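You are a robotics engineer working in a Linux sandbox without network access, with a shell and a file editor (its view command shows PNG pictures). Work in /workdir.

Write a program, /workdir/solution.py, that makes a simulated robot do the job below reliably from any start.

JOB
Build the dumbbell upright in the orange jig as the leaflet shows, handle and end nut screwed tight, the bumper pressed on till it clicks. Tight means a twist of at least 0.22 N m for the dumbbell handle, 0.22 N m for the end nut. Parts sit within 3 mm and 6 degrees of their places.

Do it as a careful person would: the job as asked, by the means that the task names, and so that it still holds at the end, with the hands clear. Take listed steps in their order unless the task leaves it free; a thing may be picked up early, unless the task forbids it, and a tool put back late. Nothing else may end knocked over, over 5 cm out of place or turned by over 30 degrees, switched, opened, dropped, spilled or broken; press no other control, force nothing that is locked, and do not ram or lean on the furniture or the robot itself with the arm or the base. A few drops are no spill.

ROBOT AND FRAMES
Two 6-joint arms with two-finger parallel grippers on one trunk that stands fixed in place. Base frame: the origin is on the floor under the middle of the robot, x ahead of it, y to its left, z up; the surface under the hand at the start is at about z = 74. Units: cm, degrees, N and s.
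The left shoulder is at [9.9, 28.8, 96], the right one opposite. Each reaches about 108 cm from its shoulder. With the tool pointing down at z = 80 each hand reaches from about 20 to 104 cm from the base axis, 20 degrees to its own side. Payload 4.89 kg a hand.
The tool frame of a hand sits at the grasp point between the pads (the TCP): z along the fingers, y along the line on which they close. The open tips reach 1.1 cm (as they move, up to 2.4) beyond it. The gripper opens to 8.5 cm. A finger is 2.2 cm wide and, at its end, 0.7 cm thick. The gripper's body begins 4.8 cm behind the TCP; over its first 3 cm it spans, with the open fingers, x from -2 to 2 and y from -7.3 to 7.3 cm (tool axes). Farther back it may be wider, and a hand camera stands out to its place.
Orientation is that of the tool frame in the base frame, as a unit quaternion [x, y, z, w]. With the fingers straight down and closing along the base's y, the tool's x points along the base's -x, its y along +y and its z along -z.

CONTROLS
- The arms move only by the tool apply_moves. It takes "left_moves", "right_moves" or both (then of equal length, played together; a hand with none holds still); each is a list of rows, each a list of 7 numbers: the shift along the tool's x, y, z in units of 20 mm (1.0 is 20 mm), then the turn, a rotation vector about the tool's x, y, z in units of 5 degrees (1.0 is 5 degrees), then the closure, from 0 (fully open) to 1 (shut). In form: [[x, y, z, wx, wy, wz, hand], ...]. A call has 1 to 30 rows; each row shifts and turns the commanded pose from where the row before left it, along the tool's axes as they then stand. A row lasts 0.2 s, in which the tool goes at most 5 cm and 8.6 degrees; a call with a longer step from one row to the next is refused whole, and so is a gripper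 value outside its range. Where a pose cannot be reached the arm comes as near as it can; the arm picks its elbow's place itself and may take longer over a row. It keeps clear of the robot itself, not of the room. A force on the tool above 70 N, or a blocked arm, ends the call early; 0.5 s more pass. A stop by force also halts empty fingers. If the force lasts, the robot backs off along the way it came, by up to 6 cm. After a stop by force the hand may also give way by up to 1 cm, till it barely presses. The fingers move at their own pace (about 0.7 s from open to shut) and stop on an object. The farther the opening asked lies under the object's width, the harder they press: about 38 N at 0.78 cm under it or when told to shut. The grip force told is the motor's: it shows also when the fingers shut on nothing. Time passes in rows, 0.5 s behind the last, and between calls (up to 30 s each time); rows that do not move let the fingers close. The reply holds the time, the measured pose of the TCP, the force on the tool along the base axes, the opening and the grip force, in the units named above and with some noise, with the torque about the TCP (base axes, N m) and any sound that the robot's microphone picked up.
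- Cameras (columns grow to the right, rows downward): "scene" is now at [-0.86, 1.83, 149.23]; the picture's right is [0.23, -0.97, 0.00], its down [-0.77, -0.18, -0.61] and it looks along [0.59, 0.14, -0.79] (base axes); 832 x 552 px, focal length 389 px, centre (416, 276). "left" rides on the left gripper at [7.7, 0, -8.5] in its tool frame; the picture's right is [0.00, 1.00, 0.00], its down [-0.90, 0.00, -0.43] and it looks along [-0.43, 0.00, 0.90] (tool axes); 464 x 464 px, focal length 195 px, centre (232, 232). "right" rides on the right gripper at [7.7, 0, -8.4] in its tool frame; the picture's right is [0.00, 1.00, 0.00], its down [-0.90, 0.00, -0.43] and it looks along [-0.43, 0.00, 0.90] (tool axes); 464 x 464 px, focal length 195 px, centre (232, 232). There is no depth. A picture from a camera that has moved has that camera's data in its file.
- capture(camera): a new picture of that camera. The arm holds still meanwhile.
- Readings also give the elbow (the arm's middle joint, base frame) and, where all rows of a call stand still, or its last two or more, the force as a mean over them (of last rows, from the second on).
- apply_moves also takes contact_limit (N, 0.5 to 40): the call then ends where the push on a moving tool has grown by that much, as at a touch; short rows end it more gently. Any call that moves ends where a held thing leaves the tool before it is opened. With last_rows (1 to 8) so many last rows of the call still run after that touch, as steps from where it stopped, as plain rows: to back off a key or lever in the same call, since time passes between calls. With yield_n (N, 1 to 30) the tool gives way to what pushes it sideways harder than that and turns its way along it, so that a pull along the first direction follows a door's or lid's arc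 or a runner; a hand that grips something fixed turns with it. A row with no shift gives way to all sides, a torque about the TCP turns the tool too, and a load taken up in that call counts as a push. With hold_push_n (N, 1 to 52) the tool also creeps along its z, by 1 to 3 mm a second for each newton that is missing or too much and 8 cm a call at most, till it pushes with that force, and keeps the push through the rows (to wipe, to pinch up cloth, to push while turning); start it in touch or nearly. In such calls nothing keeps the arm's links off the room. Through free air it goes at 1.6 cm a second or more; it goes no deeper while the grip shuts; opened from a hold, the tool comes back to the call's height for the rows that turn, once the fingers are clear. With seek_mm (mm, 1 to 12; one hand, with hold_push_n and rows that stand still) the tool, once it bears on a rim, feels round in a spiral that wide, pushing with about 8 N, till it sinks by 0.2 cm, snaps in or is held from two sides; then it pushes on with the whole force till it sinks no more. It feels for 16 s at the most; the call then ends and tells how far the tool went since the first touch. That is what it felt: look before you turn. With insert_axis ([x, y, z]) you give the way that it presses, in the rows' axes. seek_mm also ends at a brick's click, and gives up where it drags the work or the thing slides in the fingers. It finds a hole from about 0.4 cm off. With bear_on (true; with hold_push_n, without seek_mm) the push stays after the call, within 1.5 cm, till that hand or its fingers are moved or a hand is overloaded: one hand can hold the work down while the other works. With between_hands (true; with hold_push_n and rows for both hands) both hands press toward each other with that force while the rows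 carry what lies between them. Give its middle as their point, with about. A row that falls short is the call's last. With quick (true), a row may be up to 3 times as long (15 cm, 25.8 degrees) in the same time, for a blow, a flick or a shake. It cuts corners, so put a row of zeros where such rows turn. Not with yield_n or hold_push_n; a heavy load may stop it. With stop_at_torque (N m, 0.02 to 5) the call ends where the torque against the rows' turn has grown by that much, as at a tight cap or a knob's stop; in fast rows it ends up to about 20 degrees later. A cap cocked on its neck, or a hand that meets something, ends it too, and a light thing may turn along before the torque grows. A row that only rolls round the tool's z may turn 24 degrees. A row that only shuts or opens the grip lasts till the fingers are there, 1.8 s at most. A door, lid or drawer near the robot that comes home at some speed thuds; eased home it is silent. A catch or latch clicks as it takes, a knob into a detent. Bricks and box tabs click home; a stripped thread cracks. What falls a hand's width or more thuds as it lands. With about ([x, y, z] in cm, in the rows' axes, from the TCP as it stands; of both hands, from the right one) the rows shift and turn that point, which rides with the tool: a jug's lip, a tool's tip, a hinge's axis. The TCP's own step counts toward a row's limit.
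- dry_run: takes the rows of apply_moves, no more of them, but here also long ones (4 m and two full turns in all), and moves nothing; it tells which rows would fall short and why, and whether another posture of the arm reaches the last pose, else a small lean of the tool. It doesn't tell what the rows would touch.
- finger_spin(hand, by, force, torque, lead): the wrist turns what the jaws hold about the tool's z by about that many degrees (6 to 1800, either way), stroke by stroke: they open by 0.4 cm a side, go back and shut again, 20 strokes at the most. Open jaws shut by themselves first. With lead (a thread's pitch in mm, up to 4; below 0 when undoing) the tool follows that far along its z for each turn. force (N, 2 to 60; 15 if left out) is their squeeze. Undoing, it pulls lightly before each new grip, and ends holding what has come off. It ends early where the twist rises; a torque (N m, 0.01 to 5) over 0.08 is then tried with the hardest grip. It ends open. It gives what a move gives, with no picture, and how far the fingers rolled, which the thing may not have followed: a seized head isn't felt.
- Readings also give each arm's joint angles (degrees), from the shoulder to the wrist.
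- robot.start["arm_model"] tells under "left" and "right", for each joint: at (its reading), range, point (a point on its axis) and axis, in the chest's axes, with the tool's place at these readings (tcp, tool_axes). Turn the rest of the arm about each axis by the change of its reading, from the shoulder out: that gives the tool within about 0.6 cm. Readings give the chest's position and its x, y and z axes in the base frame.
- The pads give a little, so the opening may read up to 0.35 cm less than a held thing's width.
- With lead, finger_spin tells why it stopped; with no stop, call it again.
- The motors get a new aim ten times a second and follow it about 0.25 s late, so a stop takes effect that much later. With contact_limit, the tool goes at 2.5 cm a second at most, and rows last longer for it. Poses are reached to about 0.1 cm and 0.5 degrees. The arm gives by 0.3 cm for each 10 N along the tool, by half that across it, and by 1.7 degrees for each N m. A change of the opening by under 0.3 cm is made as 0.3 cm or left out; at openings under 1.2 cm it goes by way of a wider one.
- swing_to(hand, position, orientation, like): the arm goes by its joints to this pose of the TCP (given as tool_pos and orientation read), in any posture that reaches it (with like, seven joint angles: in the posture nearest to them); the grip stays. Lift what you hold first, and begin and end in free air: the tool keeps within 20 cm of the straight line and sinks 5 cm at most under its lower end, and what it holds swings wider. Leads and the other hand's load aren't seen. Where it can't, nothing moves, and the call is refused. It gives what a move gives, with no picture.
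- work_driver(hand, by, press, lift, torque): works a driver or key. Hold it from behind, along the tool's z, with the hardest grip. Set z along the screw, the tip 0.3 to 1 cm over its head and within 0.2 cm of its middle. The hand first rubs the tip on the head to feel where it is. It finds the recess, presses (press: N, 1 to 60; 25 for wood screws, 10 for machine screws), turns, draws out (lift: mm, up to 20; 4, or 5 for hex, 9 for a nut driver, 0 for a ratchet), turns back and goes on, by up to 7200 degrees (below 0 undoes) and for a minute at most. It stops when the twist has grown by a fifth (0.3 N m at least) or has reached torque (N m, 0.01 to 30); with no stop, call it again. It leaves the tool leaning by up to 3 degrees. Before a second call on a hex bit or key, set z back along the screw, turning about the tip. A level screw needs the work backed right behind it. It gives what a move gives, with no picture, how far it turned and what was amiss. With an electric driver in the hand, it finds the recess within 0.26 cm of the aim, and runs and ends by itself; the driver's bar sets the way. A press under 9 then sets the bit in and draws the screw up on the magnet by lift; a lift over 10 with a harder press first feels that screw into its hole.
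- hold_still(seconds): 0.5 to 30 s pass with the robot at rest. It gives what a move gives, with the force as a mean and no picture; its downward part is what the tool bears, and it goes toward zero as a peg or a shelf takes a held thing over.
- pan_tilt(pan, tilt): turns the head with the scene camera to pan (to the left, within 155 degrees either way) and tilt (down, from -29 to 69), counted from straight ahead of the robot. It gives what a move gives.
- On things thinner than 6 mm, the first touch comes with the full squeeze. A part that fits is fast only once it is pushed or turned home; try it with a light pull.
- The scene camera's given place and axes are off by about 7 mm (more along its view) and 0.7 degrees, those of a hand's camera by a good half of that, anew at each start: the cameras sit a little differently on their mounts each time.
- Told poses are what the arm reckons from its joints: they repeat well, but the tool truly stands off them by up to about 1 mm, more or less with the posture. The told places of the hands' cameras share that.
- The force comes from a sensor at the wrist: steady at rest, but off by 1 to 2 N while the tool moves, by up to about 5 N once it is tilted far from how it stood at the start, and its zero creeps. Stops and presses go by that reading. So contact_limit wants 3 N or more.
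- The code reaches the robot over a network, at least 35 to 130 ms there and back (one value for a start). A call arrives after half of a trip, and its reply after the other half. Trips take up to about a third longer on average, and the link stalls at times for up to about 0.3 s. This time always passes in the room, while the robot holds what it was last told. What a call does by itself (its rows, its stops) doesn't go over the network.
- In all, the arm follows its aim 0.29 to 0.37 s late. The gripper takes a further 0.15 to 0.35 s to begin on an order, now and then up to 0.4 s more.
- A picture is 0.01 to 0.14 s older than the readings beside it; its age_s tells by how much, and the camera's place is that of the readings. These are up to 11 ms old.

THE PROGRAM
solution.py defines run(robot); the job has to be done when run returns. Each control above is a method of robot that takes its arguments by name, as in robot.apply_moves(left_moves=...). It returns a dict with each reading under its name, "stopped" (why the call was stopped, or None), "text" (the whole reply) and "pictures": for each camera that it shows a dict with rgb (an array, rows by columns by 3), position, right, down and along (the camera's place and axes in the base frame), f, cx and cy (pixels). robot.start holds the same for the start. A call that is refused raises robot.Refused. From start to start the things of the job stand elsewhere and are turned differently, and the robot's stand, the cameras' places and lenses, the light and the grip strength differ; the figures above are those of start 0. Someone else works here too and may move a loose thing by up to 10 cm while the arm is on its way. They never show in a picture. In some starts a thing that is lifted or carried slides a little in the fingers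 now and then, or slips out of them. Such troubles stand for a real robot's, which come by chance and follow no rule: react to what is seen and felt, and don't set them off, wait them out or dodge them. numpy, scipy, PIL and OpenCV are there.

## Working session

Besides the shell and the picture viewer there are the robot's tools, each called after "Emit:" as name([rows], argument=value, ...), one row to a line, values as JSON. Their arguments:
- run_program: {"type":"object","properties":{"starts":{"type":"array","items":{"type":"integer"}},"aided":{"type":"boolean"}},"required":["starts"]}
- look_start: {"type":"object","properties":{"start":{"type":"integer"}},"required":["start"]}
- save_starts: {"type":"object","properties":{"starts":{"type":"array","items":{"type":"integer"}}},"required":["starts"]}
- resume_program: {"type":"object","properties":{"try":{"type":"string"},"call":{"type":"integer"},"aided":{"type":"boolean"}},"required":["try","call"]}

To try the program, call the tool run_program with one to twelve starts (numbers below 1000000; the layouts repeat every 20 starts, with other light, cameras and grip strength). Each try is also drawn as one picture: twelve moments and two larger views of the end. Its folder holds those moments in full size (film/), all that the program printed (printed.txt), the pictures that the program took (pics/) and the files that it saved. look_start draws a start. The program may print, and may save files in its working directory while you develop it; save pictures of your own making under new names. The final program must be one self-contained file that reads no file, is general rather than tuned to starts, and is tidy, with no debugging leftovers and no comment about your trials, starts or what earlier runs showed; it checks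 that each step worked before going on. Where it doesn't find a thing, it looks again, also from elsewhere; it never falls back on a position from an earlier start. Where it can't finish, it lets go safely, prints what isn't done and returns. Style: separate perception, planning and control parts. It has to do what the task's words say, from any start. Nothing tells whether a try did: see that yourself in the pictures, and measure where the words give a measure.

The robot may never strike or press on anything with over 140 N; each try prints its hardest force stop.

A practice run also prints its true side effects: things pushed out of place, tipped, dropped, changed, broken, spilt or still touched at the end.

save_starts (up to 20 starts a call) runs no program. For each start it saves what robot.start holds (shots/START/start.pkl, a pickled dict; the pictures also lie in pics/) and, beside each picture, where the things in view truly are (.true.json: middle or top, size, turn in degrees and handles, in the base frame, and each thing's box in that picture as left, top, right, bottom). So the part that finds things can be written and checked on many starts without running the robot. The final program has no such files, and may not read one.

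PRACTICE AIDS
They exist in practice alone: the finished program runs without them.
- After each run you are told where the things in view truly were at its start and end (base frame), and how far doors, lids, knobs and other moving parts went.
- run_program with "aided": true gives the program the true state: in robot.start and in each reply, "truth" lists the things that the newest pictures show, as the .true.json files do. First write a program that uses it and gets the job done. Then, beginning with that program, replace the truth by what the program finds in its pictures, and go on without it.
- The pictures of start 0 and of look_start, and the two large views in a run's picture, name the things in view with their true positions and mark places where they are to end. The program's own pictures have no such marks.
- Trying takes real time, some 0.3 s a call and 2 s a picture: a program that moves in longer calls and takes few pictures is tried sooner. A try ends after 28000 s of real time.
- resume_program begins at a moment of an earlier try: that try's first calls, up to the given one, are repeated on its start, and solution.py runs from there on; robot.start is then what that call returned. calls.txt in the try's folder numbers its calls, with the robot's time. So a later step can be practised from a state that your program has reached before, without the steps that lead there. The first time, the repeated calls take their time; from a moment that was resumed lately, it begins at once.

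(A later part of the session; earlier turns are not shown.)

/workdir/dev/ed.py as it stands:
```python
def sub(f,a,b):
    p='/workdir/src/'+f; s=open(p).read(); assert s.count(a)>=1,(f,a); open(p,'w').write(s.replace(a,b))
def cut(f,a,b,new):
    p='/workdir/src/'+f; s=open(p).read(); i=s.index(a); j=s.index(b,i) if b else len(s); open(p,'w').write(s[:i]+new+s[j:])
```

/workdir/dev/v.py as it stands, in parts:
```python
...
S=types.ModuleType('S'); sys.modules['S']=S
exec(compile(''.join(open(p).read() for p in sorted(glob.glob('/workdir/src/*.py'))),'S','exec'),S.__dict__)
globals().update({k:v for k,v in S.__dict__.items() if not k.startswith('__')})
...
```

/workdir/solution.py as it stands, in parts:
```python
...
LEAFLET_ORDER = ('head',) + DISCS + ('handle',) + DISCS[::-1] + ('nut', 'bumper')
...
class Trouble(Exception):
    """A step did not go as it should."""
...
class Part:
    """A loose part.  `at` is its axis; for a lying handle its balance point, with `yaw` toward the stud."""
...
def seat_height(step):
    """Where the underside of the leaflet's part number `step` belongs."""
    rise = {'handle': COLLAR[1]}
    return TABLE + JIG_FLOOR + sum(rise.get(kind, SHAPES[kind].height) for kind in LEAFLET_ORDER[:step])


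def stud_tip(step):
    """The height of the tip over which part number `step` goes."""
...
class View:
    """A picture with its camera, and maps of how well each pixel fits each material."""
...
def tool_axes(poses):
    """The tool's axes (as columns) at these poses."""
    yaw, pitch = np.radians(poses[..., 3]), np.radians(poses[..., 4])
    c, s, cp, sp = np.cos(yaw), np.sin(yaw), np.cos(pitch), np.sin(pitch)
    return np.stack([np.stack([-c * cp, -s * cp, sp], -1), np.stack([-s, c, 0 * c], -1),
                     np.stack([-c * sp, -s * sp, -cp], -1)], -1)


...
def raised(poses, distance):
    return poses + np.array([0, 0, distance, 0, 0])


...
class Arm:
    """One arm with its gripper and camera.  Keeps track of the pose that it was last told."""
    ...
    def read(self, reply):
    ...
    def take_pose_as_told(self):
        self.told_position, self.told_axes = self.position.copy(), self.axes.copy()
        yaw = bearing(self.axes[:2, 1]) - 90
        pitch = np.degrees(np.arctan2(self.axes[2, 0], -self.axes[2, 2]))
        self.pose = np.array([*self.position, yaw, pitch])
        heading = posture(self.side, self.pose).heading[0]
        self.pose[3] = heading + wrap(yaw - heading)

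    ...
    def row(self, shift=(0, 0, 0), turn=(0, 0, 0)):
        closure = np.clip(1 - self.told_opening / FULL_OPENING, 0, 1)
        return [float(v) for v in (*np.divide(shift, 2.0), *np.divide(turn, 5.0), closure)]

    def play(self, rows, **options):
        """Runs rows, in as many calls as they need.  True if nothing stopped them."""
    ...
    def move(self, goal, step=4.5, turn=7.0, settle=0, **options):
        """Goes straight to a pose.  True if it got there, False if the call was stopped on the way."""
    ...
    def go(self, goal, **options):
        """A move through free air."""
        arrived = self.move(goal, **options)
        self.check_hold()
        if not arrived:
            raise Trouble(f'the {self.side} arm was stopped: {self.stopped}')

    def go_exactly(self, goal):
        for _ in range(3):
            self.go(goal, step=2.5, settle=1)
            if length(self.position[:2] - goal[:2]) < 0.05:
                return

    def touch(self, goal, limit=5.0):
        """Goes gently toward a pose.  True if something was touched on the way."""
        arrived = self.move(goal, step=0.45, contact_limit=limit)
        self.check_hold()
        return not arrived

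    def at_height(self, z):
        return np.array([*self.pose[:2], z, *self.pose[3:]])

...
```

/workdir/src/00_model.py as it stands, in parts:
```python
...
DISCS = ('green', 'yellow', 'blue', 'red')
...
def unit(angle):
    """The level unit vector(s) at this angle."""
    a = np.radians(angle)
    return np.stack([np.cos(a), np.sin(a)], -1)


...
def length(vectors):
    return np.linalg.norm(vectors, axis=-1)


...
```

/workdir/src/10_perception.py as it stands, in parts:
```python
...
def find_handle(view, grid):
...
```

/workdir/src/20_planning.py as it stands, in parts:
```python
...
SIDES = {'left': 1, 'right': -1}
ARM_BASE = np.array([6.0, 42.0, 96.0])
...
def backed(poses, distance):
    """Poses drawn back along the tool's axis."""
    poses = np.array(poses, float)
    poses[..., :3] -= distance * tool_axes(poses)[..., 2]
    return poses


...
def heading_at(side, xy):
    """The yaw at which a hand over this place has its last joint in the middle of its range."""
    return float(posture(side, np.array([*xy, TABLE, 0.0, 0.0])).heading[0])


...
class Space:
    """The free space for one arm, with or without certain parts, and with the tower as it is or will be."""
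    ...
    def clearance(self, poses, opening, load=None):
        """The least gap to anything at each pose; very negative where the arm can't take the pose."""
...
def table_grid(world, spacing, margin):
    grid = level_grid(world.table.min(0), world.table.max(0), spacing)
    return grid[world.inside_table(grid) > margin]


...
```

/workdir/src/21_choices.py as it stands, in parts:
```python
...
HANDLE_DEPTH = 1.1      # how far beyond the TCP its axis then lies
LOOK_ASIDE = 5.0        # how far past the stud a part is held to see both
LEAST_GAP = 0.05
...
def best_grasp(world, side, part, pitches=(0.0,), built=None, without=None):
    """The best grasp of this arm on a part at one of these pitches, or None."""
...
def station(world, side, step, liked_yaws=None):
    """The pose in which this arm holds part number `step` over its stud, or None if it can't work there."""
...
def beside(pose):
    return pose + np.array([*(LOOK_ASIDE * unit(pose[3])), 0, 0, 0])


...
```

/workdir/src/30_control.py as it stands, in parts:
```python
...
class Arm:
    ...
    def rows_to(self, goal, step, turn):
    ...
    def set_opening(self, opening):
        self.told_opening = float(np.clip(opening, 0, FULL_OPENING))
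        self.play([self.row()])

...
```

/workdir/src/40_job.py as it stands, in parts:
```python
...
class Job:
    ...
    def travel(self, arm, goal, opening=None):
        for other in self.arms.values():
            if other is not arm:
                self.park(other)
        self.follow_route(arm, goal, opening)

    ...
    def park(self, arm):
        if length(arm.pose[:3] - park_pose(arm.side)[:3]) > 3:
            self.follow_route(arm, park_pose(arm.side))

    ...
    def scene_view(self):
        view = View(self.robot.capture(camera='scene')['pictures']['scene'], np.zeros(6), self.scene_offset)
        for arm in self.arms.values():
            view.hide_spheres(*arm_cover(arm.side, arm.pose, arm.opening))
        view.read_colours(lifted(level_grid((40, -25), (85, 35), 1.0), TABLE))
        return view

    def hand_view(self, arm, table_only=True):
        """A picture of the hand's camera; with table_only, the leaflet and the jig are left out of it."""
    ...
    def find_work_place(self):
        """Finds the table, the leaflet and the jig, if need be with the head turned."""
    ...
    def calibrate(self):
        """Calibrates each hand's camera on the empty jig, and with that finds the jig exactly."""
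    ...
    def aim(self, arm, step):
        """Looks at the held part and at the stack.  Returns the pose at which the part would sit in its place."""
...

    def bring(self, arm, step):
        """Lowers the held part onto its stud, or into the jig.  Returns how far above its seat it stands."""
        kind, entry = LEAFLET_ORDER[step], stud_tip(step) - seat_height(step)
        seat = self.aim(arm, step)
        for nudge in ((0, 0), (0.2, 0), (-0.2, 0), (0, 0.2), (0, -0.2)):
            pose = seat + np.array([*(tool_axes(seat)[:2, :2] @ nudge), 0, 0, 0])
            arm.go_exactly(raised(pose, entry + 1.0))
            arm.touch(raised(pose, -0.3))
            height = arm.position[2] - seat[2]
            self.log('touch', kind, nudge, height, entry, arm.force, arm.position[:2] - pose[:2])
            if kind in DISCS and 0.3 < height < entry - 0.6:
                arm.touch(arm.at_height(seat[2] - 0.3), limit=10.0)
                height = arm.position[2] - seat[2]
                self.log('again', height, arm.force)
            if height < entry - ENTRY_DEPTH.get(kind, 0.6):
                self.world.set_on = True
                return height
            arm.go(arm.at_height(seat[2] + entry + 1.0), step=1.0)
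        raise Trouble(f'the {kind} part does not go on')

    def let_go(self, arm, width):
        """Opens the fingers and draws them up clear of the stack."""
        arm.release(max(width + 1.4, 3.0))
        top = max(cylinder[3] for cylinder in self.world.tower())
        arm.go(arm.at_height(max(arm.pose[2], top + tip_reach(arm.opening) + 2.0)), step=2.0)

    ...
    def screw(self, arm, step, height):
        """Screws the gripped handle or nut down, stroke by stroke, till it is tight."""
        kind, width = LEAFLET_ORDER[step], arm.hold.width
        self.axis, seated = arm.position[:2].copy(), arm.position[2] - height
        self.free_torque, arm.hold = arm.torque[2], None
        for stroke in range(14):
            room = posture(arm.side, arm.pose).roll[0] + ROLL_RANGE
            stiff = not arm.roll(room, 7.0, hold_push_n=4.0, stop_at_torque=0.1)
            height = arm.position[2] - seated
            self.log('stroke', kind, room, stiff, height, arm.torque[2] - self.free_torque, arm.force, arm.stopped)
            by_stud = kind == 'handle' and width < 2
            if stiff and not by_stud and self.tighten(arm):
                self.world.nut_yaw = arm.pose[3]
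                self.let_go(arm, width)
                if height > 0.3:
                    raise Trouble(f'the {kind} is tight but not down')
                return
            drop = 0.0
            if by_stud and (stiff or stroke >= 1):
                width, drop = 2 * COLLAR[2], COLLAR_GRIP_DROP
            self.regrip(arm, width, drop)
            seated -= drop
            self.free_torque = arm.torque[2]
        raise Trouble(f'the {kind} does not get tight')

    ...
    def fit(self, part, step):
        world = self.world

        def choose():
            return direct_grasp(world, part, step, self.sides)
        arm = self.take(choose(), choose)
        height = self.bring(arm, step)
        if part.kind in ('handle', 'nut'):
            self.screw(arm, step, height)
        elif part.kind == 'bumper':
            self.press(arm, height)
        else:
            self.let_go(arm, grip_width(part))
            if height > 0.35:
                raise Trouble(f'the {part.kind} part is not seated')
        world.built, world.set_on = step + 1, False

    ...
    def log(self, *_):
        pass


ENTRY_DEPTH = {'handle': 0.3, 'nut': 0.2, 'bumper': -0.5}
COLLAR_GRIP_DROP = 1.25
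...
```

View /workdir/pics/m1.png

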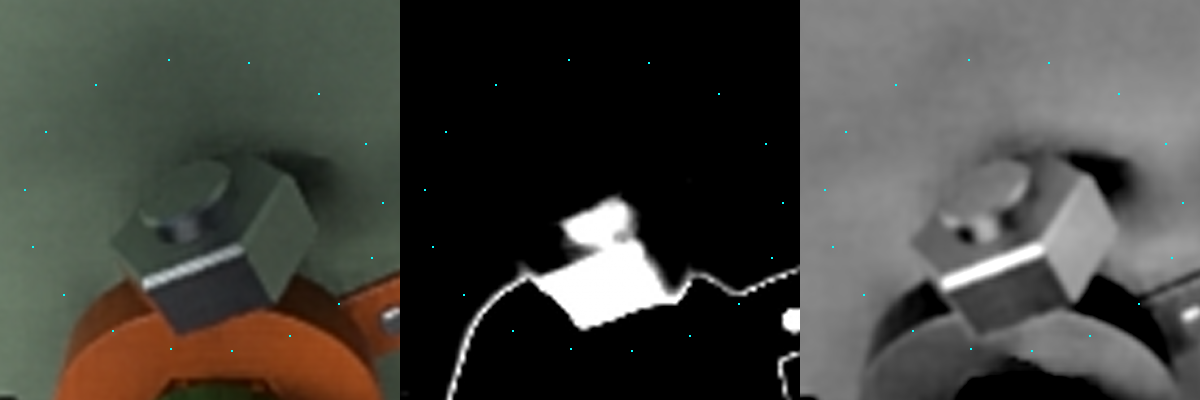

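```bash
cd /workdir && cat > dev/debug.py <<'EOF'


# ---- debug hooks ----
import pickle as _pk, time as _time, copy as _copy, base64 as _b64
np.set_printoptions(suppress=True,precision=2,linewidth=250)
_L=open('log.txt','w'); _S={'n':0,'clock':0,'truth':None,'job':None,'calls':0}
def _fmt(x): return f'{x:.2f}' if isinstance(x,(float,np.floating)) else str(x)
def _log(*a): _L.write(f"{_S['clock']:6.1f} c{_S['calls']} "+' '.join(map(_fmt,a))+'\n'); _L.flush()
Job.log=lambda self,*a:_log(*a)
_print=print
def print(*a):
    _log('PRINT',*a)
    if not str(a[0]).startswith('step'): _print(*a)
class _Proxy:
    def __init__(s,r): s._r=r; s.start=r.start; s.Refused=r.Refused
    def __getattr__(s,n):
        f=getattr(s._r,n)
        def g(*a,**k):
            _S['calls']+=1; r=f(*a,**k); _S['clock']=r.get('clock',_S['clock']); _S['reply']=r
            if 'truth' in r: _S['truth']=r['truth']
            return r
        return g
_read=Arm.read
def _r(self,reply):
    _read(self,reply)
    if self.heard or (self.stopped and 'as much as was asked' not in self.stopped and 'torque grew' not in self.stopped): _log('  !',self.side,(self.stopped or '').split(';')[0],self.heard,self.position,self.opening)
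Arm.read=_r
def _state(j): return dict(world=j.world.__dict__|{'parts':[p.__dict__ for p in j.world.parts]},arms={s:(a.pose,a.opening,a.position,a.axes) for s,a in j.arms.items()},clock=_S['clock'],cal={s:(a.mount,a.offset) for s,a in j.arms.items()},sides=j.sides,scene_offset=j.scene_offset,truth=_S['truth'])
def _wrap(name):
    f=getattr(Job,name,None)
    if f is None: return
    def g(self,*a,**k):
        _S['job']=self; d=[(x.part.kind,x.part.at,x.side,x.pose,round(x.opening,1),round(x.gap,2)) if isinstance(x,Grasp) else (x.kind,x.at) if isinstance(x,Part) else x.side if isinstance(x,Arm) else x for x in a if not callable(x) and not isinstance(x,View)]
        if name=='advance': _pk.dump(_state(self),open(f"s{_S['calls']:03d}.pkl",'wb')); d=[self.world.built]
        _log(name,*[_fmt(y) for x in d for y in (x if isinstance(x,tuple) else [x])]); r=f(self,*a,**k)
        if name in('take_stock',): _log('  parts',' '.join(f"{p.kind[:3]}{p.at.round(1)}{p.score:.2f}" for p in self.world.parts))
        if name=='calibrate': _log('  cal',self.world.jig,self.world.jig_yaw,[(x.mount,x.offset) for x in self.arms.values()])
        if name=='take': _log('  took',r.hold.grasp.part.at,r.hold.grasp.part.score,r.hold.grasp.pose,r.hold.grasp.gap,r.opening)
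        if name=='set_down': _log('  put',self.world.parts[-1].at)
        return r
    setattr(Job,name,g)
for _n in ('advance','take','set_down','take_stock','calibrate','search','recover','make_room','stand_handle','examine','turn_up','inspect_stack'): _wrap(_n)
_vi=View.__init__
def _v(self,picture,mount,offset):
    _vi(self,picture,mount,offset); j=_S['job']; _S['n']+=1
    if j: _pk.dump(dict(P=picture,mount=mount,offset=offset,**_state(j)),open(f"v{_S['n']:03d}.pkl",'wb')); _log('  view',_S['n'])
View.__init__=_v
_run=run
def run(robot):
    if globals().get('RESUME'):
        o=_pk.loads(_b64.b64decode(RESUME)); _S['calls']=RESUME_CALL
        def restore(j):
            j.world.__dict__.update(o['world']); j.world.parts=[Part(**p) for p in o['world']['parts']]; j.sides=o['sides']; j.scene_offset=o['scene_offset']; _S['job']=j
            for s,a in j.arms.items(): a.calibrate(*o['cal'][s]); a.told_opening=a.opening
        Job.find_work_place=restore; Job.calibrate=lambda j:globals().get('after_resume',lambda j:None)(j)
    _run(_Proxy(robot))
EOF
cat > build.py <<'EOF'
import sys,glob,base64,re
extra=''; files=sorted(glob.glob('src/*.py'))
for a in sys.argv[1:]:
    if a.endswith('.pkl'): extra+=f"\nRESUME={base64.b64encode(open(a,'rb').read())!r}\nRESUME_CALL={int(re.findall(r's([0-9]+).pkl',a)[0])}\n"
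    else: files.append(a)
text=''.join(open(p).read() for p in files)
if len(sys.argv)==1: text=re.sub(r'\n *def log\(self.*\n.*pass\n','',re.sub(r' *self\.log\(.*\n','',text))
open('solution.py','w').write(text.rstrip()+'\n'+extra)
EOF
cat > /tmp/e.py <<'EOF'
from ed import *
sub('21_choices.py',"LOOK_ASIDE = 5.0        # how far past the stud a part is held to see both","LOOK_ASIDE = 7.7        # how far past the stud a part is held, so that the camera is right over the stud")
cut('40_job.py',"    def bring(self","    def let_go",'''    def bring(self, arm, step):
        """Lowers the held part onto its stud, or into the jig.  Returns how far above its seat it stands."""
        kind, rim = LEAFLET_ORDER[step], stud_tip(step) - seat_height(step)
        seat = self.aim(arm, step)
        for nudge in NUDGES:
            pose = seat + np.array([*(tool_axes(seat)[:2, :2] @ nudge), 0, 0, 0])
            arm.go_exactly(raised(pose, rim + 0.8))
            arm.touch(raised(pose, -0.3))
            height = arm.position[2] - seat[2]
            self.log('touch', kind, nudge, height, rim, arm.force, arm.torque, arm.position[:2] - pose[:2])
            if kind == 'head' and height > rim - 0.6:
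                arm.play([arm.row()] * 5, hold_push_n=10.0, seek_mm=4)
                arm.take_pose_as_told()
                self.log('seek', arm.position - seat[:3], arm.stopped)
            if arm.position[2] - seat[2] < rim - ENTRY_DEPTH.get(kind, 0.6):
                self.world.set_on = True
                return arm.position[2] - seat[2]
            rim = max(rim, height)
            arm.go(arm.at_height(seat[2] + rim + 0.8), step=1.0)
        raise Trouble(f'the {kind} part does not go on')

''')
sub('40_job.py',"ENTRY_DEPTH = {'handle': 0.3, 'nut': 0.2, 'bumper': -0.5}","ENTRY_DEPTH = {'handle': 0.35, 'nut': -0.5, 'bumper': -0.5}\nNUDGES = ((0, 0), (0.15, 0), (-0.15, 0), (0, 0.15), (0, -0.15), (0.3, 0), (-0.3, 0), (0, 0))")
sub('40_job.py',"""            by_stud = kind""","""            if stroke < 2 and not stiff:
                arm.take_pose_as_told()
                z = arm.pose[2]
                for dz in (0.0, 0.15, 0.3, 0.0):
                    arm.move(arm.at_height(z + dz), step=0.15)
                    self.log('pull', dz, arm.position[2] - z, arm.force)
            by_stud = kind""")
sub('40_job.py',"""            if height > 0.35:
                raise Trouble(f'the {part.kind} part is not seated')
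""","")
EOF
dev/py /tmp/e.py; python build.py dev/debug.py
```

```text
(no output)
```

Emit:
run_program(starts=[23,24,25,26])

```text
start 23: the program crashed; ended at 781 s after 387 calls; force stops 0; side effects: none; picture: runs/019_start23/film.png
truly, at the start (base frame, cm): studded head middle [55.6, 31.9, 77.8], turned -45.0 degrees; green weight disc middle [68.3, -6.7, 74.5], turned -87.0 degrees; yellow weight disc middle [61.4, 14.5, 74.5], turned 63.0 degrees; blue weight disc middle [87.9, -9.3, 74.6], turned 156.0 degrees; red weight disc middle [76.5, -4.2, 74.7], turned 108.0 degrees; red weight disc middle [72.2, 33.7, 74.7], turned 103.0 degrees; blue weight disc middle [55.2, -6.1, 74.6], turned -156.0 degrees; yellow weight disc middle [78.2, 20.6, 74.5], turned -59.0 degrees; green weight disc middle [79.0, -16.1, 74.5], turned 47.0 degrees; dumbbell handle middle [65.3, -21.2, 75.9], turned 145.0 degrees; end nut middle [80.1, -31.3, 75.2], turned -2.0 degrees; end bumper middle [56.5, 7.3, 74.6], turned 9.0 degrees; leaflet middle [96.5, 20.8, 87.3], turned -87.0 degrees
truly, at the end (base frame, cm): green weight disc middle [67.8, 3.7, 96.9], turned -153.0 degrees; yellow weight disc middle [67.8, 3.8, 95.8], turned 49.0 degrees; blue weight disc middle [67.9, 3.8, 79.1], turned 158.0 degrees; red weight disc middle [67.8, 3.8, 93.4], turned 125.0 degrees; red weight disc middle [67.9, 3.7, 80.4], turned 76.0 degrees; blue weight disc middle [67.8, 3.7, 94.7], turned -146.0 degrees; yellow weight disc middle [67.8, 3.7, 77.9], turned -75.0 degrees; green weight disc middle [67.8, 3.8, 76.9], turned 63.0 degrees; dumbbell handle middle [67.8, 3.8, 89.8], turned -177.0 degrees; end nut middle [67.8, 3.8, 98.6], turned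 -12.0 degrees; end bumper middle [67.8, 3.8, 99.8], turned 13.0 degrees
Traceback (most recent call last):
  File "solution.py", line 1732, in run
    _run(_Proxy(robot))
    ~~~~^^^^^^^^^^^^^^^
  File "solution.py", line 1670, in run
    job.build()
    ~~~~~~~~~^^
  File "solution.py", line 1652, in build
    self.advance()
    ~~~~~~~~~~~~^^
  File "solution.py", line 1711, in g
    _log(name,*[_fmt(y) for x in d for y in (x if isinstance(x,tuple) else [x])]); r=f(self,*a,**k)
                                                                                     ~^^^^^^^^^^^^^
  File "solution.py", line 1626, in advance
    part = self.choose_part(kind) if kind in DISCS else self.known(kind)[0]
                                                        ~~~~~~~~~~~~~~~~^^^
IndexError: list index out of range

start 24: the program crashed; ended at 684 s after 351 calls; force stops 0; side effects: none; picture: runs/019_start24/film.png
truly, at the start (base frame, cm): studded head middle [69.5, 17.8, 77.8], turned -83.0 degrees; green weight disc middle [67.5, -1.5, 74.5], turned -65.0 degrees; yellow weight disc middle [68.2, 28.3, 74.5], turned 85.0 degrees; blue weight disc middle [54.6, -26.4, 74.6], turned 6.0 degrees; red weight disc middle [53.8, 53.0, 74.7], turned -28.0 degrees; red weight disc middle [44.1, 29.9, 74.7], turned 1.0 degrees; blue weight disc middle [44.7, 7.7, 74.6], turned 170.0 degrees; yellow weight disc middle [54.6, 40.9, 74.5], turned -9.0 degrees; green weight disc middle [53.0, 2.5, 74.5], turned -177.0 degrees; dumbbell handle middle [44.7, -10.3, 75.9], turned -128.0 degrees; end nut middle [51.5, 17.5, 75.2], turned -64.0 degrees; end bumper middle [64.8, -17.4, 74.6], turned 144.0 degrees; leaflet middle [85.9, 25.3, 87.3], turned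 -92.0 degrees
truly, at the end (base frame, cm): green weight disc middle [57.8, 13.8, 76.9], turned -55.0 degrees; yellow weight disc middle [57.7, 13.7, 95.8], turned 69.0 degrees; blue weight disc middle [57.8, 13.8, 79.1], turned 34.0 degrees; red weight disc middle [57.8, 13.7, 80.4], turned -76.0 degrees; red weight disc middle [57.8, 13.7, 93.4], turned -18.0 degrees; blue weight disc middle [57.8, 13.7, 94.7], turned 180.0 degrees; yellow weight disc middle [57.8, 13.7, 77.9], turned -43.0 degrees; green weight disc middle [57.8, 13.9, 96.9], turned 106.0 degrees; dumbbell handle middle [57.8, 13.8, 89.8], turned 139.0 degrees; end nut middle [57.8, 13.8, 98.6], turned -87.0 degrees; end bumper middle [57.8, 13.8, 99.8], turned 150.0 degrees
Traceback (most recent call last):
  File "solution.py", line 1732, in run
    _run(_Proxy(robot))
    ~~~~^^^^^^^^^^^^^^^
  File "solution.py", line 1670, in run
    job.build()
    ~~~~~~~~~^^
  File "solution.py", line 1652, in build
    self.advance()
    ~~~~~~~~~~~~^^
  File "solution.py", line 1711, in g
    _log(name,*[_fmt(y) for x in d for y in (x if isinstance(x,tuple) else [x])]); r=f(self,*a,**k)
                                                                                     ~^^^^^^^^^^^^^
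  File "solution.py", line 1626, in advance
    part = self.choose_part(kind) if kind in DISCS else self.known(kind)[0]
                                                        ~~~~~~~~~~~~~~~~^^^
IndexError: list index out of range

start 25: the program crashed; ended at 700 s after 378 calls; force stops 0; side effects: none; picture: runs/019_start25/film.png
truly, at the start (base frame, cm): studded head middle [50.4, 49.6, 77.8], turned 96.0 degrees; green weight disc middle [36.5, 10.9, 74.5], turned -1.0 degrees; yellow weight disc middle [46.0, 28.4, 74.5], turned -113.0 degrees; blue weight disc middle [35.2, -20.1, 74.6], turned -31.0 degrees; red weight disc middle [68.5, 50.3, 74.7], turned 45.0 degrees; red weight disc middle [65.9, 24.1, 74.7], turned 83.0 degrees; blue weight disc middle [50.0, 16.2, 74.6], turned -88.0 degrees; yellow weight disc middle [56.3, 37.9, 74.5], turned -92.0 degrees; green weight disc middle [54.0, -11.5, 74.5], turned -77.0 degrees; dumbbell handle middle [71.5, -4.7, 75.9], turned -32.0 degrees; end nut middle [69.1, 15.8, 75.2], turned -36.0 degrees; end bumper middle [73.2, 8.2, 74.6], turned -81.0 degrees; leaflet middle [85.3, 35.2, 87.3], turned -93.0 degrees
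truly, at the end (base frame, cm): green weight disc middle [57.8, 13.9, 96.9], turned -57.0 degrees; yellow weight disc middle [57.7, 13.8, 95.8], turned -139.0 degrees; blue weight disc middle [57.8, 13.8, 79.1], turned 3.0 degrees; red weight disc middle [57.9, 13.8, 80.4], turned 7.0 degrees; red weight disc middle [57.8, 13.9, 93.4], turned 63.0 degrees; blue weight disc middle [57.8, 13.8, 94.7], turned -98.0 degrees; yellow weight disc middle [57.8, 13.8, 77.9], turned -121.0 degrees; green weight disc middle [57.8, 13.8, 76.9], turned -58.0 degrees; dumbbell handle middle [57.8, 13.8, 89.8], turned -161.0 degrees; end nut middle [57.8, 13.8, 98.6], turned -49.0 degrees; end bumper middle [57.8, 13.9, 99.9], turned -98.0 degrees
Traceback (most recent call last):
  File "solution.py", line 1732, in run
    _run(_Proxy(robot))
    ~~~~^^^^^^^^^^^^^^^
  File "solution.py", line 1670, in run
    job.build()
    ~~~~~~~~~^^
  File "solution.py", line 1652, in build
    self.advance()
    ~~~~~~~~~~~~^^
  File "solution.py", line 1711, in g
    _log(name,*[_fmt(y) for x in d for y in (x if isinstance(x,tuple) else [x])]); r=f(self,*a,**k)
                                                                                     ~^^^^^^^^^^^^^
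  File "solution.py", line 1626, in advance
    part = self.choose_part(kind) if kind in DISCS else self.known(kind)[0]
                                                        ~~~~~~~~~~~~~~~~^^^
IndexError: list index out of range

start 26: the program crashed; ended at 776 s after 394 calls; force stops 0; side effects: none; picture: runs/019_start26/film.png
truly, at the start (base frame, cm): studded head middle [64.0, 2.9, 77.8], turned 146.0 degrees; green weight disc middle [42.1, 1.6, 74.5], turned -133.0 degrees; yellow weight disc middle [69.2, 42.1, 74.5], turned -41.0 degrees; blue weight disc middle [64.5, -7.5, 74.6], turned -102.0 degrees; red weight disc middle [60.9, 31.6, 74.7], turned 144.0 degrees; red weight disc middle [70.3, 22.8, 74.7], turned 108.0 degrees; blue weight disc middle [89.1, -9.7, 74.6], turned 158.0 degrees; yellow weight disc middle [58.9, 13.5, 74.5], turned -156.0 degrees; green weight disc middle [79.2, 6.4, 74.5], turned 38.0 degrees; dumbbell handle middle [76.5, -13.3, 75.9], turned 88.0 degrees; end nut middle [54.9, -1.0, 75.2], turned -120.0 degrees; end bumper middle [75.7, 14.3, 74.6], turned -144.0 degrees
truly, at the end (base frame, cm): green weight disc middle [67.8, 8.7, 96.9], turned -145.0 degrees; yellow weight disc middle [67.9, 8.8, 77.9], turned -74.0 degrees; blue weight disc middle [67.8, 8.8, 94.7], turned -155.0 degrees; red weight disc middle [67.8, 8.8, 80.4], turned 121.0 degrees; red weight disc middle [67.8, 8.8, 93.4], turned 94.0 degrees; blue weight disc middle [67.9, 8.8, 79.1], turned -175.0 degrees; yellow weight disc middle [67.8, 8.8, 95.8], turned -166.0 degrees; green weight disc middle [67.8, 8.8, 76.9], turned 39.0 degrees; dumbbell handle middle [67.8, 8.8, 89.8], turned -177.0 degrees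; end nut middle [67.8, 8.8, 98.6], turned -55.0 degrees; end bumper middle [67.8, 8.8, 99.8], turned -154.0 degrees
Traceback (most recent call last):
  File "solution.py", line 1732, in run
    _run(_Proxy(robot))
    ~~~~^^^^^^^^^^^^^^^
  File "solution.py", line 1670, in run
    job.build()
    ~~~~~~~~~^^
  File "solution.py", line 1652, in build
    self.advance()
    ~~~~~~~~~~~~^^
  File "solution.py", line 1711, in g
    _log(name,*[_fmt(y) for x in d for y in (x if isinstance(x,tuple) else [x])]); r=f(self,*a,**k)
                                                                                     ~^^^^^^^^^^^^^
  File "solution.py", line 1626, in advance
    part = self.choose_part(kind) if kind in DISCS else self.known(kind)[0]
                                                        ~~~~~~~~~~~~~~~~^^^
IndexError: list index out of range
```

```bash
cd /workdir && f(){ grep -vE "view|parts " runs/$1/log.txt | cut -c1-$2; }; f 019_start24 130 | grep -E "touch (handle|nut|bumper)|stroke|twist|PRINT|!|pull|press|held (nut|bum)" ; for s in 23 25 26; do echo "-- $s"; f 019_start$s 150 | grep -E "touch (nut|bumper)|stroke nut|twist|PRINT|!|press|seek" | cut -c1-110; done
```

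```text
 256.3 c148 touch handle (0, 0) 0.59 1.18 [-1.   0.5 -2.2] [0.14 0.03 0.04] [0.01 0.01]
 263.9 c150 stroke handle 210.20 False 0.46 0.00 [-0.4  1.7 -0.2] None
 264.8 c151 pull 0.00 0.00 [-1.2  1.5 -0.3]
 265.9 c152 pull 0.15 0.01 [-0.3  2.1 -5.3]
 266.8 c153 pull 0.30 0.01 [-0.3  1.  -8.6]
 267.9 c154 pull 0.00 0.00 [-0.8  2.6 -0.9]
 286.2 c160 stroke handle 300.09 False 0.23 0.03 [0.1 2.3 5.3] None
 287.1 c161 pull 0.00 0.00 [-0.1  2.1  5.1]
 288.2 c162 pull 0.15 0.00 [ 1.   0.9 -0.1]
 289.1 c163 pull 0.30 -0.01 [ 0.3  1.  -0.7]
 290.1 c164 pull 0.00 -0.01 [0.3 1.2 2.5]
 311.8 c172 stroke handle 299.86 False -0.09 0.05 [0.  2.3 2.9] None
 330.2 c178 stroke handle 299.86 True -0.28 -0.20 [ 1.5  2.  -0.2] stopped in row 11 (left hand): the torque grew by the amount as
 330.2 c178 twist -0.20 94.03
 331.5 c179 twist 0.14 94.03
 332.8 c180 twist 0.36 94.02
 333.9 c181 twist 0.27 94.01
 335.0 c182 twist 0.42 94.01
 335.9 c183 twist 0.44 94.01
 454.8 c254 held nut [ 0.02  0.07 -0.  ] [-0.67  0.46 -1.12  0.  ] 0.96
 458.1 c256 touch nut (0, 0) 1.03 1.08 [ 0.3 -0.3 -2.3] [ 0.01 -0.06  0.02] [ 0.03 -0.06]
 466.6 c258 stroke nut 250.21 False 0.91 -0.01 [-0.2  1.5  3.3] None
 467.5 c259 pull 0.00 0.00 [-0.2  1.7  3.3]
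 468.6 c260 pull 0.15 0.00 [-0.4  0.9 -2. ]
 469.5 c261 pull 0.30 0.01 [-0.3  1.4 -5.3]
 470.6 c262 pull 0.00 0.00 [-0.2  1.6 -0.4]
 491.9 c268 stroke nut 299.68 False 0.67 0.05 [-0.6  0.7  3.2] None
 492.8 c269 pull 0.00 0.00 [-0.2  1.3  2.7]
 493.9 c270 pull 0.15 0.00 [-0.5  0.3  0.6]
 495.6 c271 pull 0.30 0.01 [-0.5  1.2 -3.4]
 497.5 c272 pull 0.00 0.00 [-0.7  1.7  2.3]
 518.8 c278 stroke nut 300.25 False 0.38 0.03 [-1.2  2.1  4. ] None
 542.0 c285 stroke nut 299.94 False 0.16 0.04 [-0.6  2.3  3.5] None
 564.1 c293 stroke nut 299.84 False 0.00 0.03 [-0.2  1.3  2.7] None
 586.1 c299 stroke nut 300.25 False -0.25 0.04 [-0.7  2.3  4.6] None
 605.4 c306 stroke nut 300.00 True -0.35 -0.07 [-0.3  1.1  1.2] stopped in row 25 (right hand): the torque grew by the amount aske
 605.4 c306 twist -0.07 99.64
 606.8 c307 twist 0.02 99.64
 608.1 c308 twist 0.04 99.64
 609.4 c309 twist 0.02 99.64
 610.6 c310 twist 0.05 99.64
 611.9 c311 twist 0.05 99.64
 613.2 c312 twist 0.02 99.64
 614.5 c313 twist 0.02 99.64
 615.9 c314 twist 0.06 99.64
 617.2 c315 twist 0.04 99.64
 618.5 c316 twist 0.02 99.64
 619.8 c317 twist 0.03 99.64
 621.0 c318 twist 0.03 99.64
 622.3 c319 twist 0.06 99.64
 623.6 c320 twist 0.02 99.64
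 624.9 c321 twist 0.03 99.64
 640.8 c327 stroke nut 275.44 True -0.35 -0.20 [-0.3 -0.9  0.2] stopped in row 24 (right hand): the torque grew by the amount aske
 640.8 c327 twist -0.20 99.64
 642.1 c328 twist 0.28 99.64
 643.2 c329 twist 0.39 99.64
 644.0 c330 twist 0.45 99.64
 663.1 c341 held bumper [-0.2   0.01  0.3 ] [-2.5  -2.38 -6.94 -0.08] 0.79
 666.7 c343 touch bumper (0, 0) 0.54 0.70 [-0.5 -0.5 -0.2] [ 0.05 -0.09  0.  ] [ 0.06 -0.04]
 669.4 c344   ! right  heard: snap [ 57.89  13.85 101.97] 3.28
 669.4 c344 press 15 0.13 [-1.43 -1.29 12.62] heard: snap 3.28
 672.0 c345 press 30 0.13 [-2.24 -2.53 28.34]  3.28
 674.7 c346 press 45 0.10 [-3.66 -3.04 43.06]  3.28
 678.4 c348 PRINT step 12: the right arm fell short
-- 23
  86.2 c52   ! left stopped in row 5 (left hand): it sank and bears again, or is held from two sides  [67.63  
  86.2 c52 seek [-0.13 -0.01  1.23] stopped in row 5 (left hand): it sank and bears again, or is held from two
  96.6 c56   ! left stopped in row 5 (left hand): it sank and bears again, or is held from two sides  [67.68  
  96.6 c56 seek [-0.08 -0.06  1.16] stopped in row 5 (left hand): it sank and bears again, or is held from two
 106.5 c60   ! left stopped in row 5 (left hand): it sank and bears again, or is held from two sides  [67.79  
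 106.5 c60 seek [ 0.03  0.05 -0.05] stopped in row 5 (left hand): it sank and bears again, or is held from two
 360.7 c179 twist -0.22 93.89
 362.1 c180 twist 0.16 93.88
 363.4 c181 twist 0.46 93.88
 435.5 c222 PRINT step 9: the fingers did not close on the yellow part
 503.6 c260   ! right stopped in row 8 (right hand): the held thing left the tool  [ 64.38 -11.87  81.36] 3.12
 503.6 c260 PRINT step 11: the nut part slipped out of the fingers
 529.4 c275 touch nut (0, 0) 1.08 1.08 [ 0.7 -0.7 -4.6] [ 0.01 -0.09  0.03] [ 0.01 -0.09]
 539.9 c277 stroke nut 230.05 False 0.96 0.02 [0.5 0.5 0.7] None
 565.7 c287 stroke nut 300.02 False 0.72 0.05 [0.3 1.7 3.2] None
 590.4 c297 stroke nut 300.02 False 0.48 0.04 [-0.5  1.3  2.8] None
 609.5 c303 stroke nut 299.61 False 0.20 0.01 [0.2 1.4 3.9] None
 630.6 c311 stroke nut 300.02 False 0.05 0.03 [0.  0.5 4.4] None
 651.5 c317 stroke nut 299.51 False -0.26 0.03 [-0.7  2.4  3.6] None
 661.5 c322 stroke nut 300.02 True -0.28 -0.05 [0.6 1.  0.6] stopped in row 2 (right hand): the torque grew by
 661.5 c322 twist -0.05 99.68
 662.9 c323 twist 0.03 99.68
 664.2 c324 twist 0.05 99.68
 665.6 c325 twist 0.03 99.68
 666.9 c326 twist 0.04 99.68
 668.2 c327 twist 0.03 99.68
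 669.6 c328 twist 0.04 99.68
 670.9 c329 twist 0.03 99.68
 672.2 c330 twist 0.06 99.68
 673.6 c331 twist 0.04 99.67
 675.0 c332 twist 0.03 99.68
 676.3 c333 twist 0.05 99.68
 677.6 c334 twist 0.04 99.68
 679.0 c335 twist 0.04 99.68
 680.3 c336 twist 0.03 99.68
 681.6 c337 twist 0.04 99.67
 703.2 c346 stroke nut 262.85 False -0.28 0.05 [1.3 1.7 5.2] None
 718.2 c352 stroke nut 300.12 True -0.30 -0.32 [0.  1.6 1. ] stopped in row 15 (right hand): the torque grew b
 718.2 c352 twist -0.32 99.66
 719.6 c353 twist 0.22 99.66
 720.9 c354 twist 0.47 99.66
 741.8 c366   ! left stopped in row 3 (left hand): the held thing left the tool  [56.37  7.38 81.45] 2.36
 741.8 c366 PRINT step 12: the bumper part slipped out of the fingers
 764.3 c379   ! left stopped in row 5 (left hand): the force on the tool changed by as much as was asked heard
 764.3 c379 touch bumper (0, 0) 0.14 0.70 [ 0.  -0.7 -7.3] [ 0.37 -0.01 -0.01] [-0.    0.05]
 767.0 c380 press 15 0.05 [-0.51  1.15 12.68]  3.25
 769.7 c381 press 30 0.02 [-0.83  1.75 28.06]  3.25
 772.5 c382 press 45 -0.29 [-2.44  2.13 42.18]  3.25
 775.9 c384 PRINT step 12: the left arm fell short
-- 25
 335.5 c182 twist -0.19 93.97
 336.8 c183 twist 0.19 93.97
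 338.0 c184 twist 0.42 93.96
 338.9 c185 twist 0.44 93.96
 370.6 c205 PRINT step 8: there is no room to grip the blue part
 376.9 c209 PRINT step 8: there is no room to grip the blue part
 488.2 c279 touch nut (0, 0) 1.05 1.08 [ 0.1 -0.4 -2.2] [0.16 0.01 0.01] [-0.    0.03]
 496.1 c281 stroke nut 230.10 False 0.92 0.04 [ 1.1 -0.2  2.7] None
 518.5 c291 stroke nut 299.75 False 0.67 0.02 [ 0.7 -0.9  3.9] None
 545.8 c303 stroke nut 300.33 False 0.42 0.03 [-0.3  0.   3.8] None
 564.6 c309 stroke nut 299.91 False 0.09 0.05 [ 0.3 -0.3  3.6] None
 585.1 c315 stroke nut 300.58 False -0.17 0.02 [ 0.6 -0.8  3.5] None
 604.1 c323 stroke nut 299.85 True -0.39 -0.04 [-1.9 -0.8  1.8] stopped in row 9 (right hand): the torque grew
 604.1 c323 twist -0.04 99.59
 605.4 c324 twist 0.02 99.59
 606.6 c325 twist 0.04 99.59
 607.9 c326 twist 0.07 99.59
 609.3 c327 twist 0.06 99.59
 610.5 c328 twist 0.07 99.59
 611.8 c329 twist 0.11 99.58
 613.0 c330 twist 0.15 99.58
 614.3 c331 twist 0.08 99.59
 633.5 c337 stroke nut 287.11 True -0.39 -0.05 [ 1.  -0.4  0.7] stopped in row 5 (right hand): the torque grew
 633.5 c337 twist -0.05 99.59
 634.7 c338 twist 0.03 99.59
 636.0 c339 twist 0.02 99.58
 637.2 c340 twist 0.05 99.58
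 638.5 c341 twist 0.04 99.58
 639.8 c342 twist 0.03 99.59
 641.0 c343 twist 0.03 99.58
 642.3 c344 twist 0.03 99.58
 643.5 c345 twist 0.02 99.56
 644.8 c346 twist 0.04 99.57
 646.0 c347 twist 0.03 99.58
 647.3 c348 twist 0.02 99.58
 662.0 c355 stroke nut 289.06 True -0.42 -0.20 [ 0.3 -1.2  0.7] stopped in row 20 (right hand): the torque gre
 662.0 c355 twist -0.20 99.56
 663.3 c356 twist 0.29 99.56
 664.4 c357 twist 0.42 99.56
 683.5 c370 touch bumper (0, 0) 0.48 0.70 [ 0.3 -0.8  0.8] [0.08 0.05 0.03] [ 0.01 -0.01]
 686.2 c371 press 15 -0.03 [-0.41 -2.5  12.19]  3.28
 688.8 c372 press 30 -0.31 [-0.63 -2.83 27.33]  3.28
 691.5 c373 press 45 -0.31 [-0.88 -4.74 43.34]  3.28
 694.8 c375 PRINT step 12: the right arm fell short
-- 26
  77.1 c51   ! right stopped in row 5 (right hand): it sank and bears again, or is held from two sides  [67.75
  77.1 c51 seek [-0.05 -0.11 -0.09] stopped in row 5 (right hand): it sank and bears again, or is held from tw
 334.0 c178 twist -0.19 93.72
 335.3 c179 twist 0.12 93.72
 336.6 c180 twist 0.34 93.72
 337.7 c181 twist 0.32 93.72
 338.9 c182 twist 0.19 93.72
 340.1 c183 twist 0.35 93.73
 349.0 c188 twist -0.07 93.72
 350.3 c189 twist 0.27 93.72
 351.4 c190 twist 0.24 93.73
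 352.7 c191 twist 0.44 93.73
 456.1 c245 PRINT step 10: the green part does not hold still
 498.5 c269   ! right stopped in row 4 (right hand): the held thing left the tool  [54.59 10.71 81.38] 3.07
 498.5 c269 PRINT step 11: the nut part slipped out of the fingers
 516.6 c279   ! left stopped in row 7 (left hand): the held thing left the tool heard: thud [ 55.7   10.89 102
 516.6 c279 PRINT step 11: the nut part slipped out of the fingers
 538.7 c293 touch nut (0, 0) 1.05 1.08 [-0.3  0.1 -1.8] [-0.04  0.01  0.  ] [-0.02 -0.02]
 548.7 c295 stroke nut 230.39 False 0.94 0.04 [-0.5  1.8  3. ] None
 571.2 c305 stroke nut 299.88 False 0.70 0.04 [-0.4  1.9  2.3] None
 594.0 c315 stroke nut 300.04 False 0.42 0.04 [0.2 2.  5.4] None
 618.4 c323 stroke nut 299.78 False 0.31 0.04 [0.6 2.6 2.5] None
 640.3 c330 stroke nut 300.30 False 0.08 0.05 [0.6 1.8 2.9] None
 658.6 c336 stroke nut 299.88 False -0.17 0.01 [0.1 1.7 4.8] None
 682.5 c344 stroke nut 300.45 False -0.33 0.03 [-0.2  1.4  3.4] None
 697.3 c349 stroke nut 299.78 True -0.34 -0.30 [-0.6  0.9  0.7] stopped in row 22 (right hand): the torque gre
 697.3 c349 twist -0.30 99.64
 698.6 c350 twist 0.23 99.64
 700.0 c351 twist 0.43 99.64
 716.6 c360 PRINT step 12: the fingers did not close on the bumper part
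 732.2 c369 PRINT step 12: the fingers did not close on the bumper part
 760.1 c386 touch bumper (0, 0) 0.14 0.70 [-2.1  0.6  2.2] [-0.03 -0.2   0.01] [0.04 0.04]
 762.8 c387   ! left  heard: snap [ 67.79   8.8  101.74] 3.27
 762.8 c387 press 15 -0.02 [-2.6   0.93 12.73] heard: snap 3.27
 765.5 c388 press 30 -0.29 [-3.86  2.21 27.23]  3.27
 768.2 c389 press 45 -0.29 [-5.77  2.83 43.37]  3.27
 771.7 c391 PRINT step 12: the left arm fell short
```

```bash
cd /workdir && cat > dev/exp_drop.py <<'EOF'


_KIND={'studded head':'head','end nut':'nut','end bumper':'bumper','dumbbell handle':'handle'}
def _sync(j):
    for a in j.arms.values(): j.park(a)
    j.robot.hold_still(seconds=1.5)
    v=j.scene_view(); T=_S['truth']; T=T['things'] if isinstance(T,dict) else T
    T=[t for t in T if t['name']!='leaflet']
    j.world.parts=[]
    for t in T:
        k=_KIND.get(t['name'],t['name'].split()[0]); p=Part(k,np.array(t['centre'][:2]),t['yaw'])
        if k=='handle' and t['centre'][2]<79: 
            h=find_handle(v,table_grid(j.world,.5,3)); p.lying=True; p.yaw=h.yaw if h else p.yaw; p.at=p.at-2.3*unit(p.yaw)
        j.world.parts.append(p)
    return T
def _build(j):
    rng=np.random.default_rng(int(abs(j.robot.start['left_tool_pos'][0])*100))
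    j.find_work_place(); j.calibrate(); w=j.world; T=_sync(j)
    for kind in ['nut','bumper','green','nut','bumper','red','nut','bumper','yellow','nut','bumper','blue','green','head','head']:
        c=[(p,t) for p,t in zip(w.parts,T) if p.kind==kind]
        if not c: _log('LOST',kind); continue
        p,t=c[rng.integers(len(c))]; q=Part('green' if kind in('nut','bumper') and t['tilt']>5 else kind,p.at,p.yaw)
        try:
            g=[g for g in (best_grasp(w,s,q,without=p) for s in j.sides) if g and station(w,g.side,7) is not None]
            if not g: _log('NOGRASP',kind); continue
            g=min(g,key=lambda g:g.cost); a=j.arms[g.side]
            j.travel(a,backed(g.pose,9),g.opening); a.touch(g.pose); a.set_opening(0); w.parts.remove(p); a.go(raised(a.pose,6))
            st=station(w,g.side,7); st[3]+=rng.uniform(-30,30); st=beside(st); st[2]=rng.uniform(90,103) if kind!='head' else rng.uniform(84,92)
            j.travel(a,st)
            rows=a.rows_to(st+np.r_[rng.normal(0,1.2,2),0,0,0],1.0,7); a.told_opening=6.5; a.play([r[:6]+a.row()[6:] for r in rows]); before=[t['centre'] for t in T]
            T=_sync(j)
            c=[(p,t) for p,t in zip(w.parts,T) if p.kind==kind]
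            if not c: _log('GONE',kind); continue
            p,t=max(c,key=lambda c:min(length(np.array(c[1]['centre'])-b) for b in before))
            _log('DROP',kind,'from',st[2]-76,'went',length(p.at-st[:2]),'jig',length(p.at-w.jig),t)
            if kind in DISCS and t['tilt']<2 and t['foot_top_z'][0]<74.1: continue
            side=min(j.sides,key=lambda s:length(p.at-ARM_BASE[:2]*[1,SIDES[s]])); a=j.arms[side]; h=heading_at(side,p.at); ns=[]
            for turn in (-110,0,110):
                pose=np.array([*(p.at+rng.normal(0,.7,2)),86.,h+turn,0.])
                if Space(w,side).clearance(pose,8.5)[0]>1: j.travel(a,pose,8.5); j.hand_view(a); ns.append(_S['n'])
            _log('VIEWS',kind,ns)
        except Trouble as e:
            _log('PRINT',e); 
            for a in j.arms.values(): a.set_opening(8.5); a.go(a.at_height(max(a.pose[2],100)))
            T=_sync(j)
    w.built=12
Job.build=_build
EOF
python build.py dev/debug.py dev/exp_drop.py
```

```text
(no output)
```

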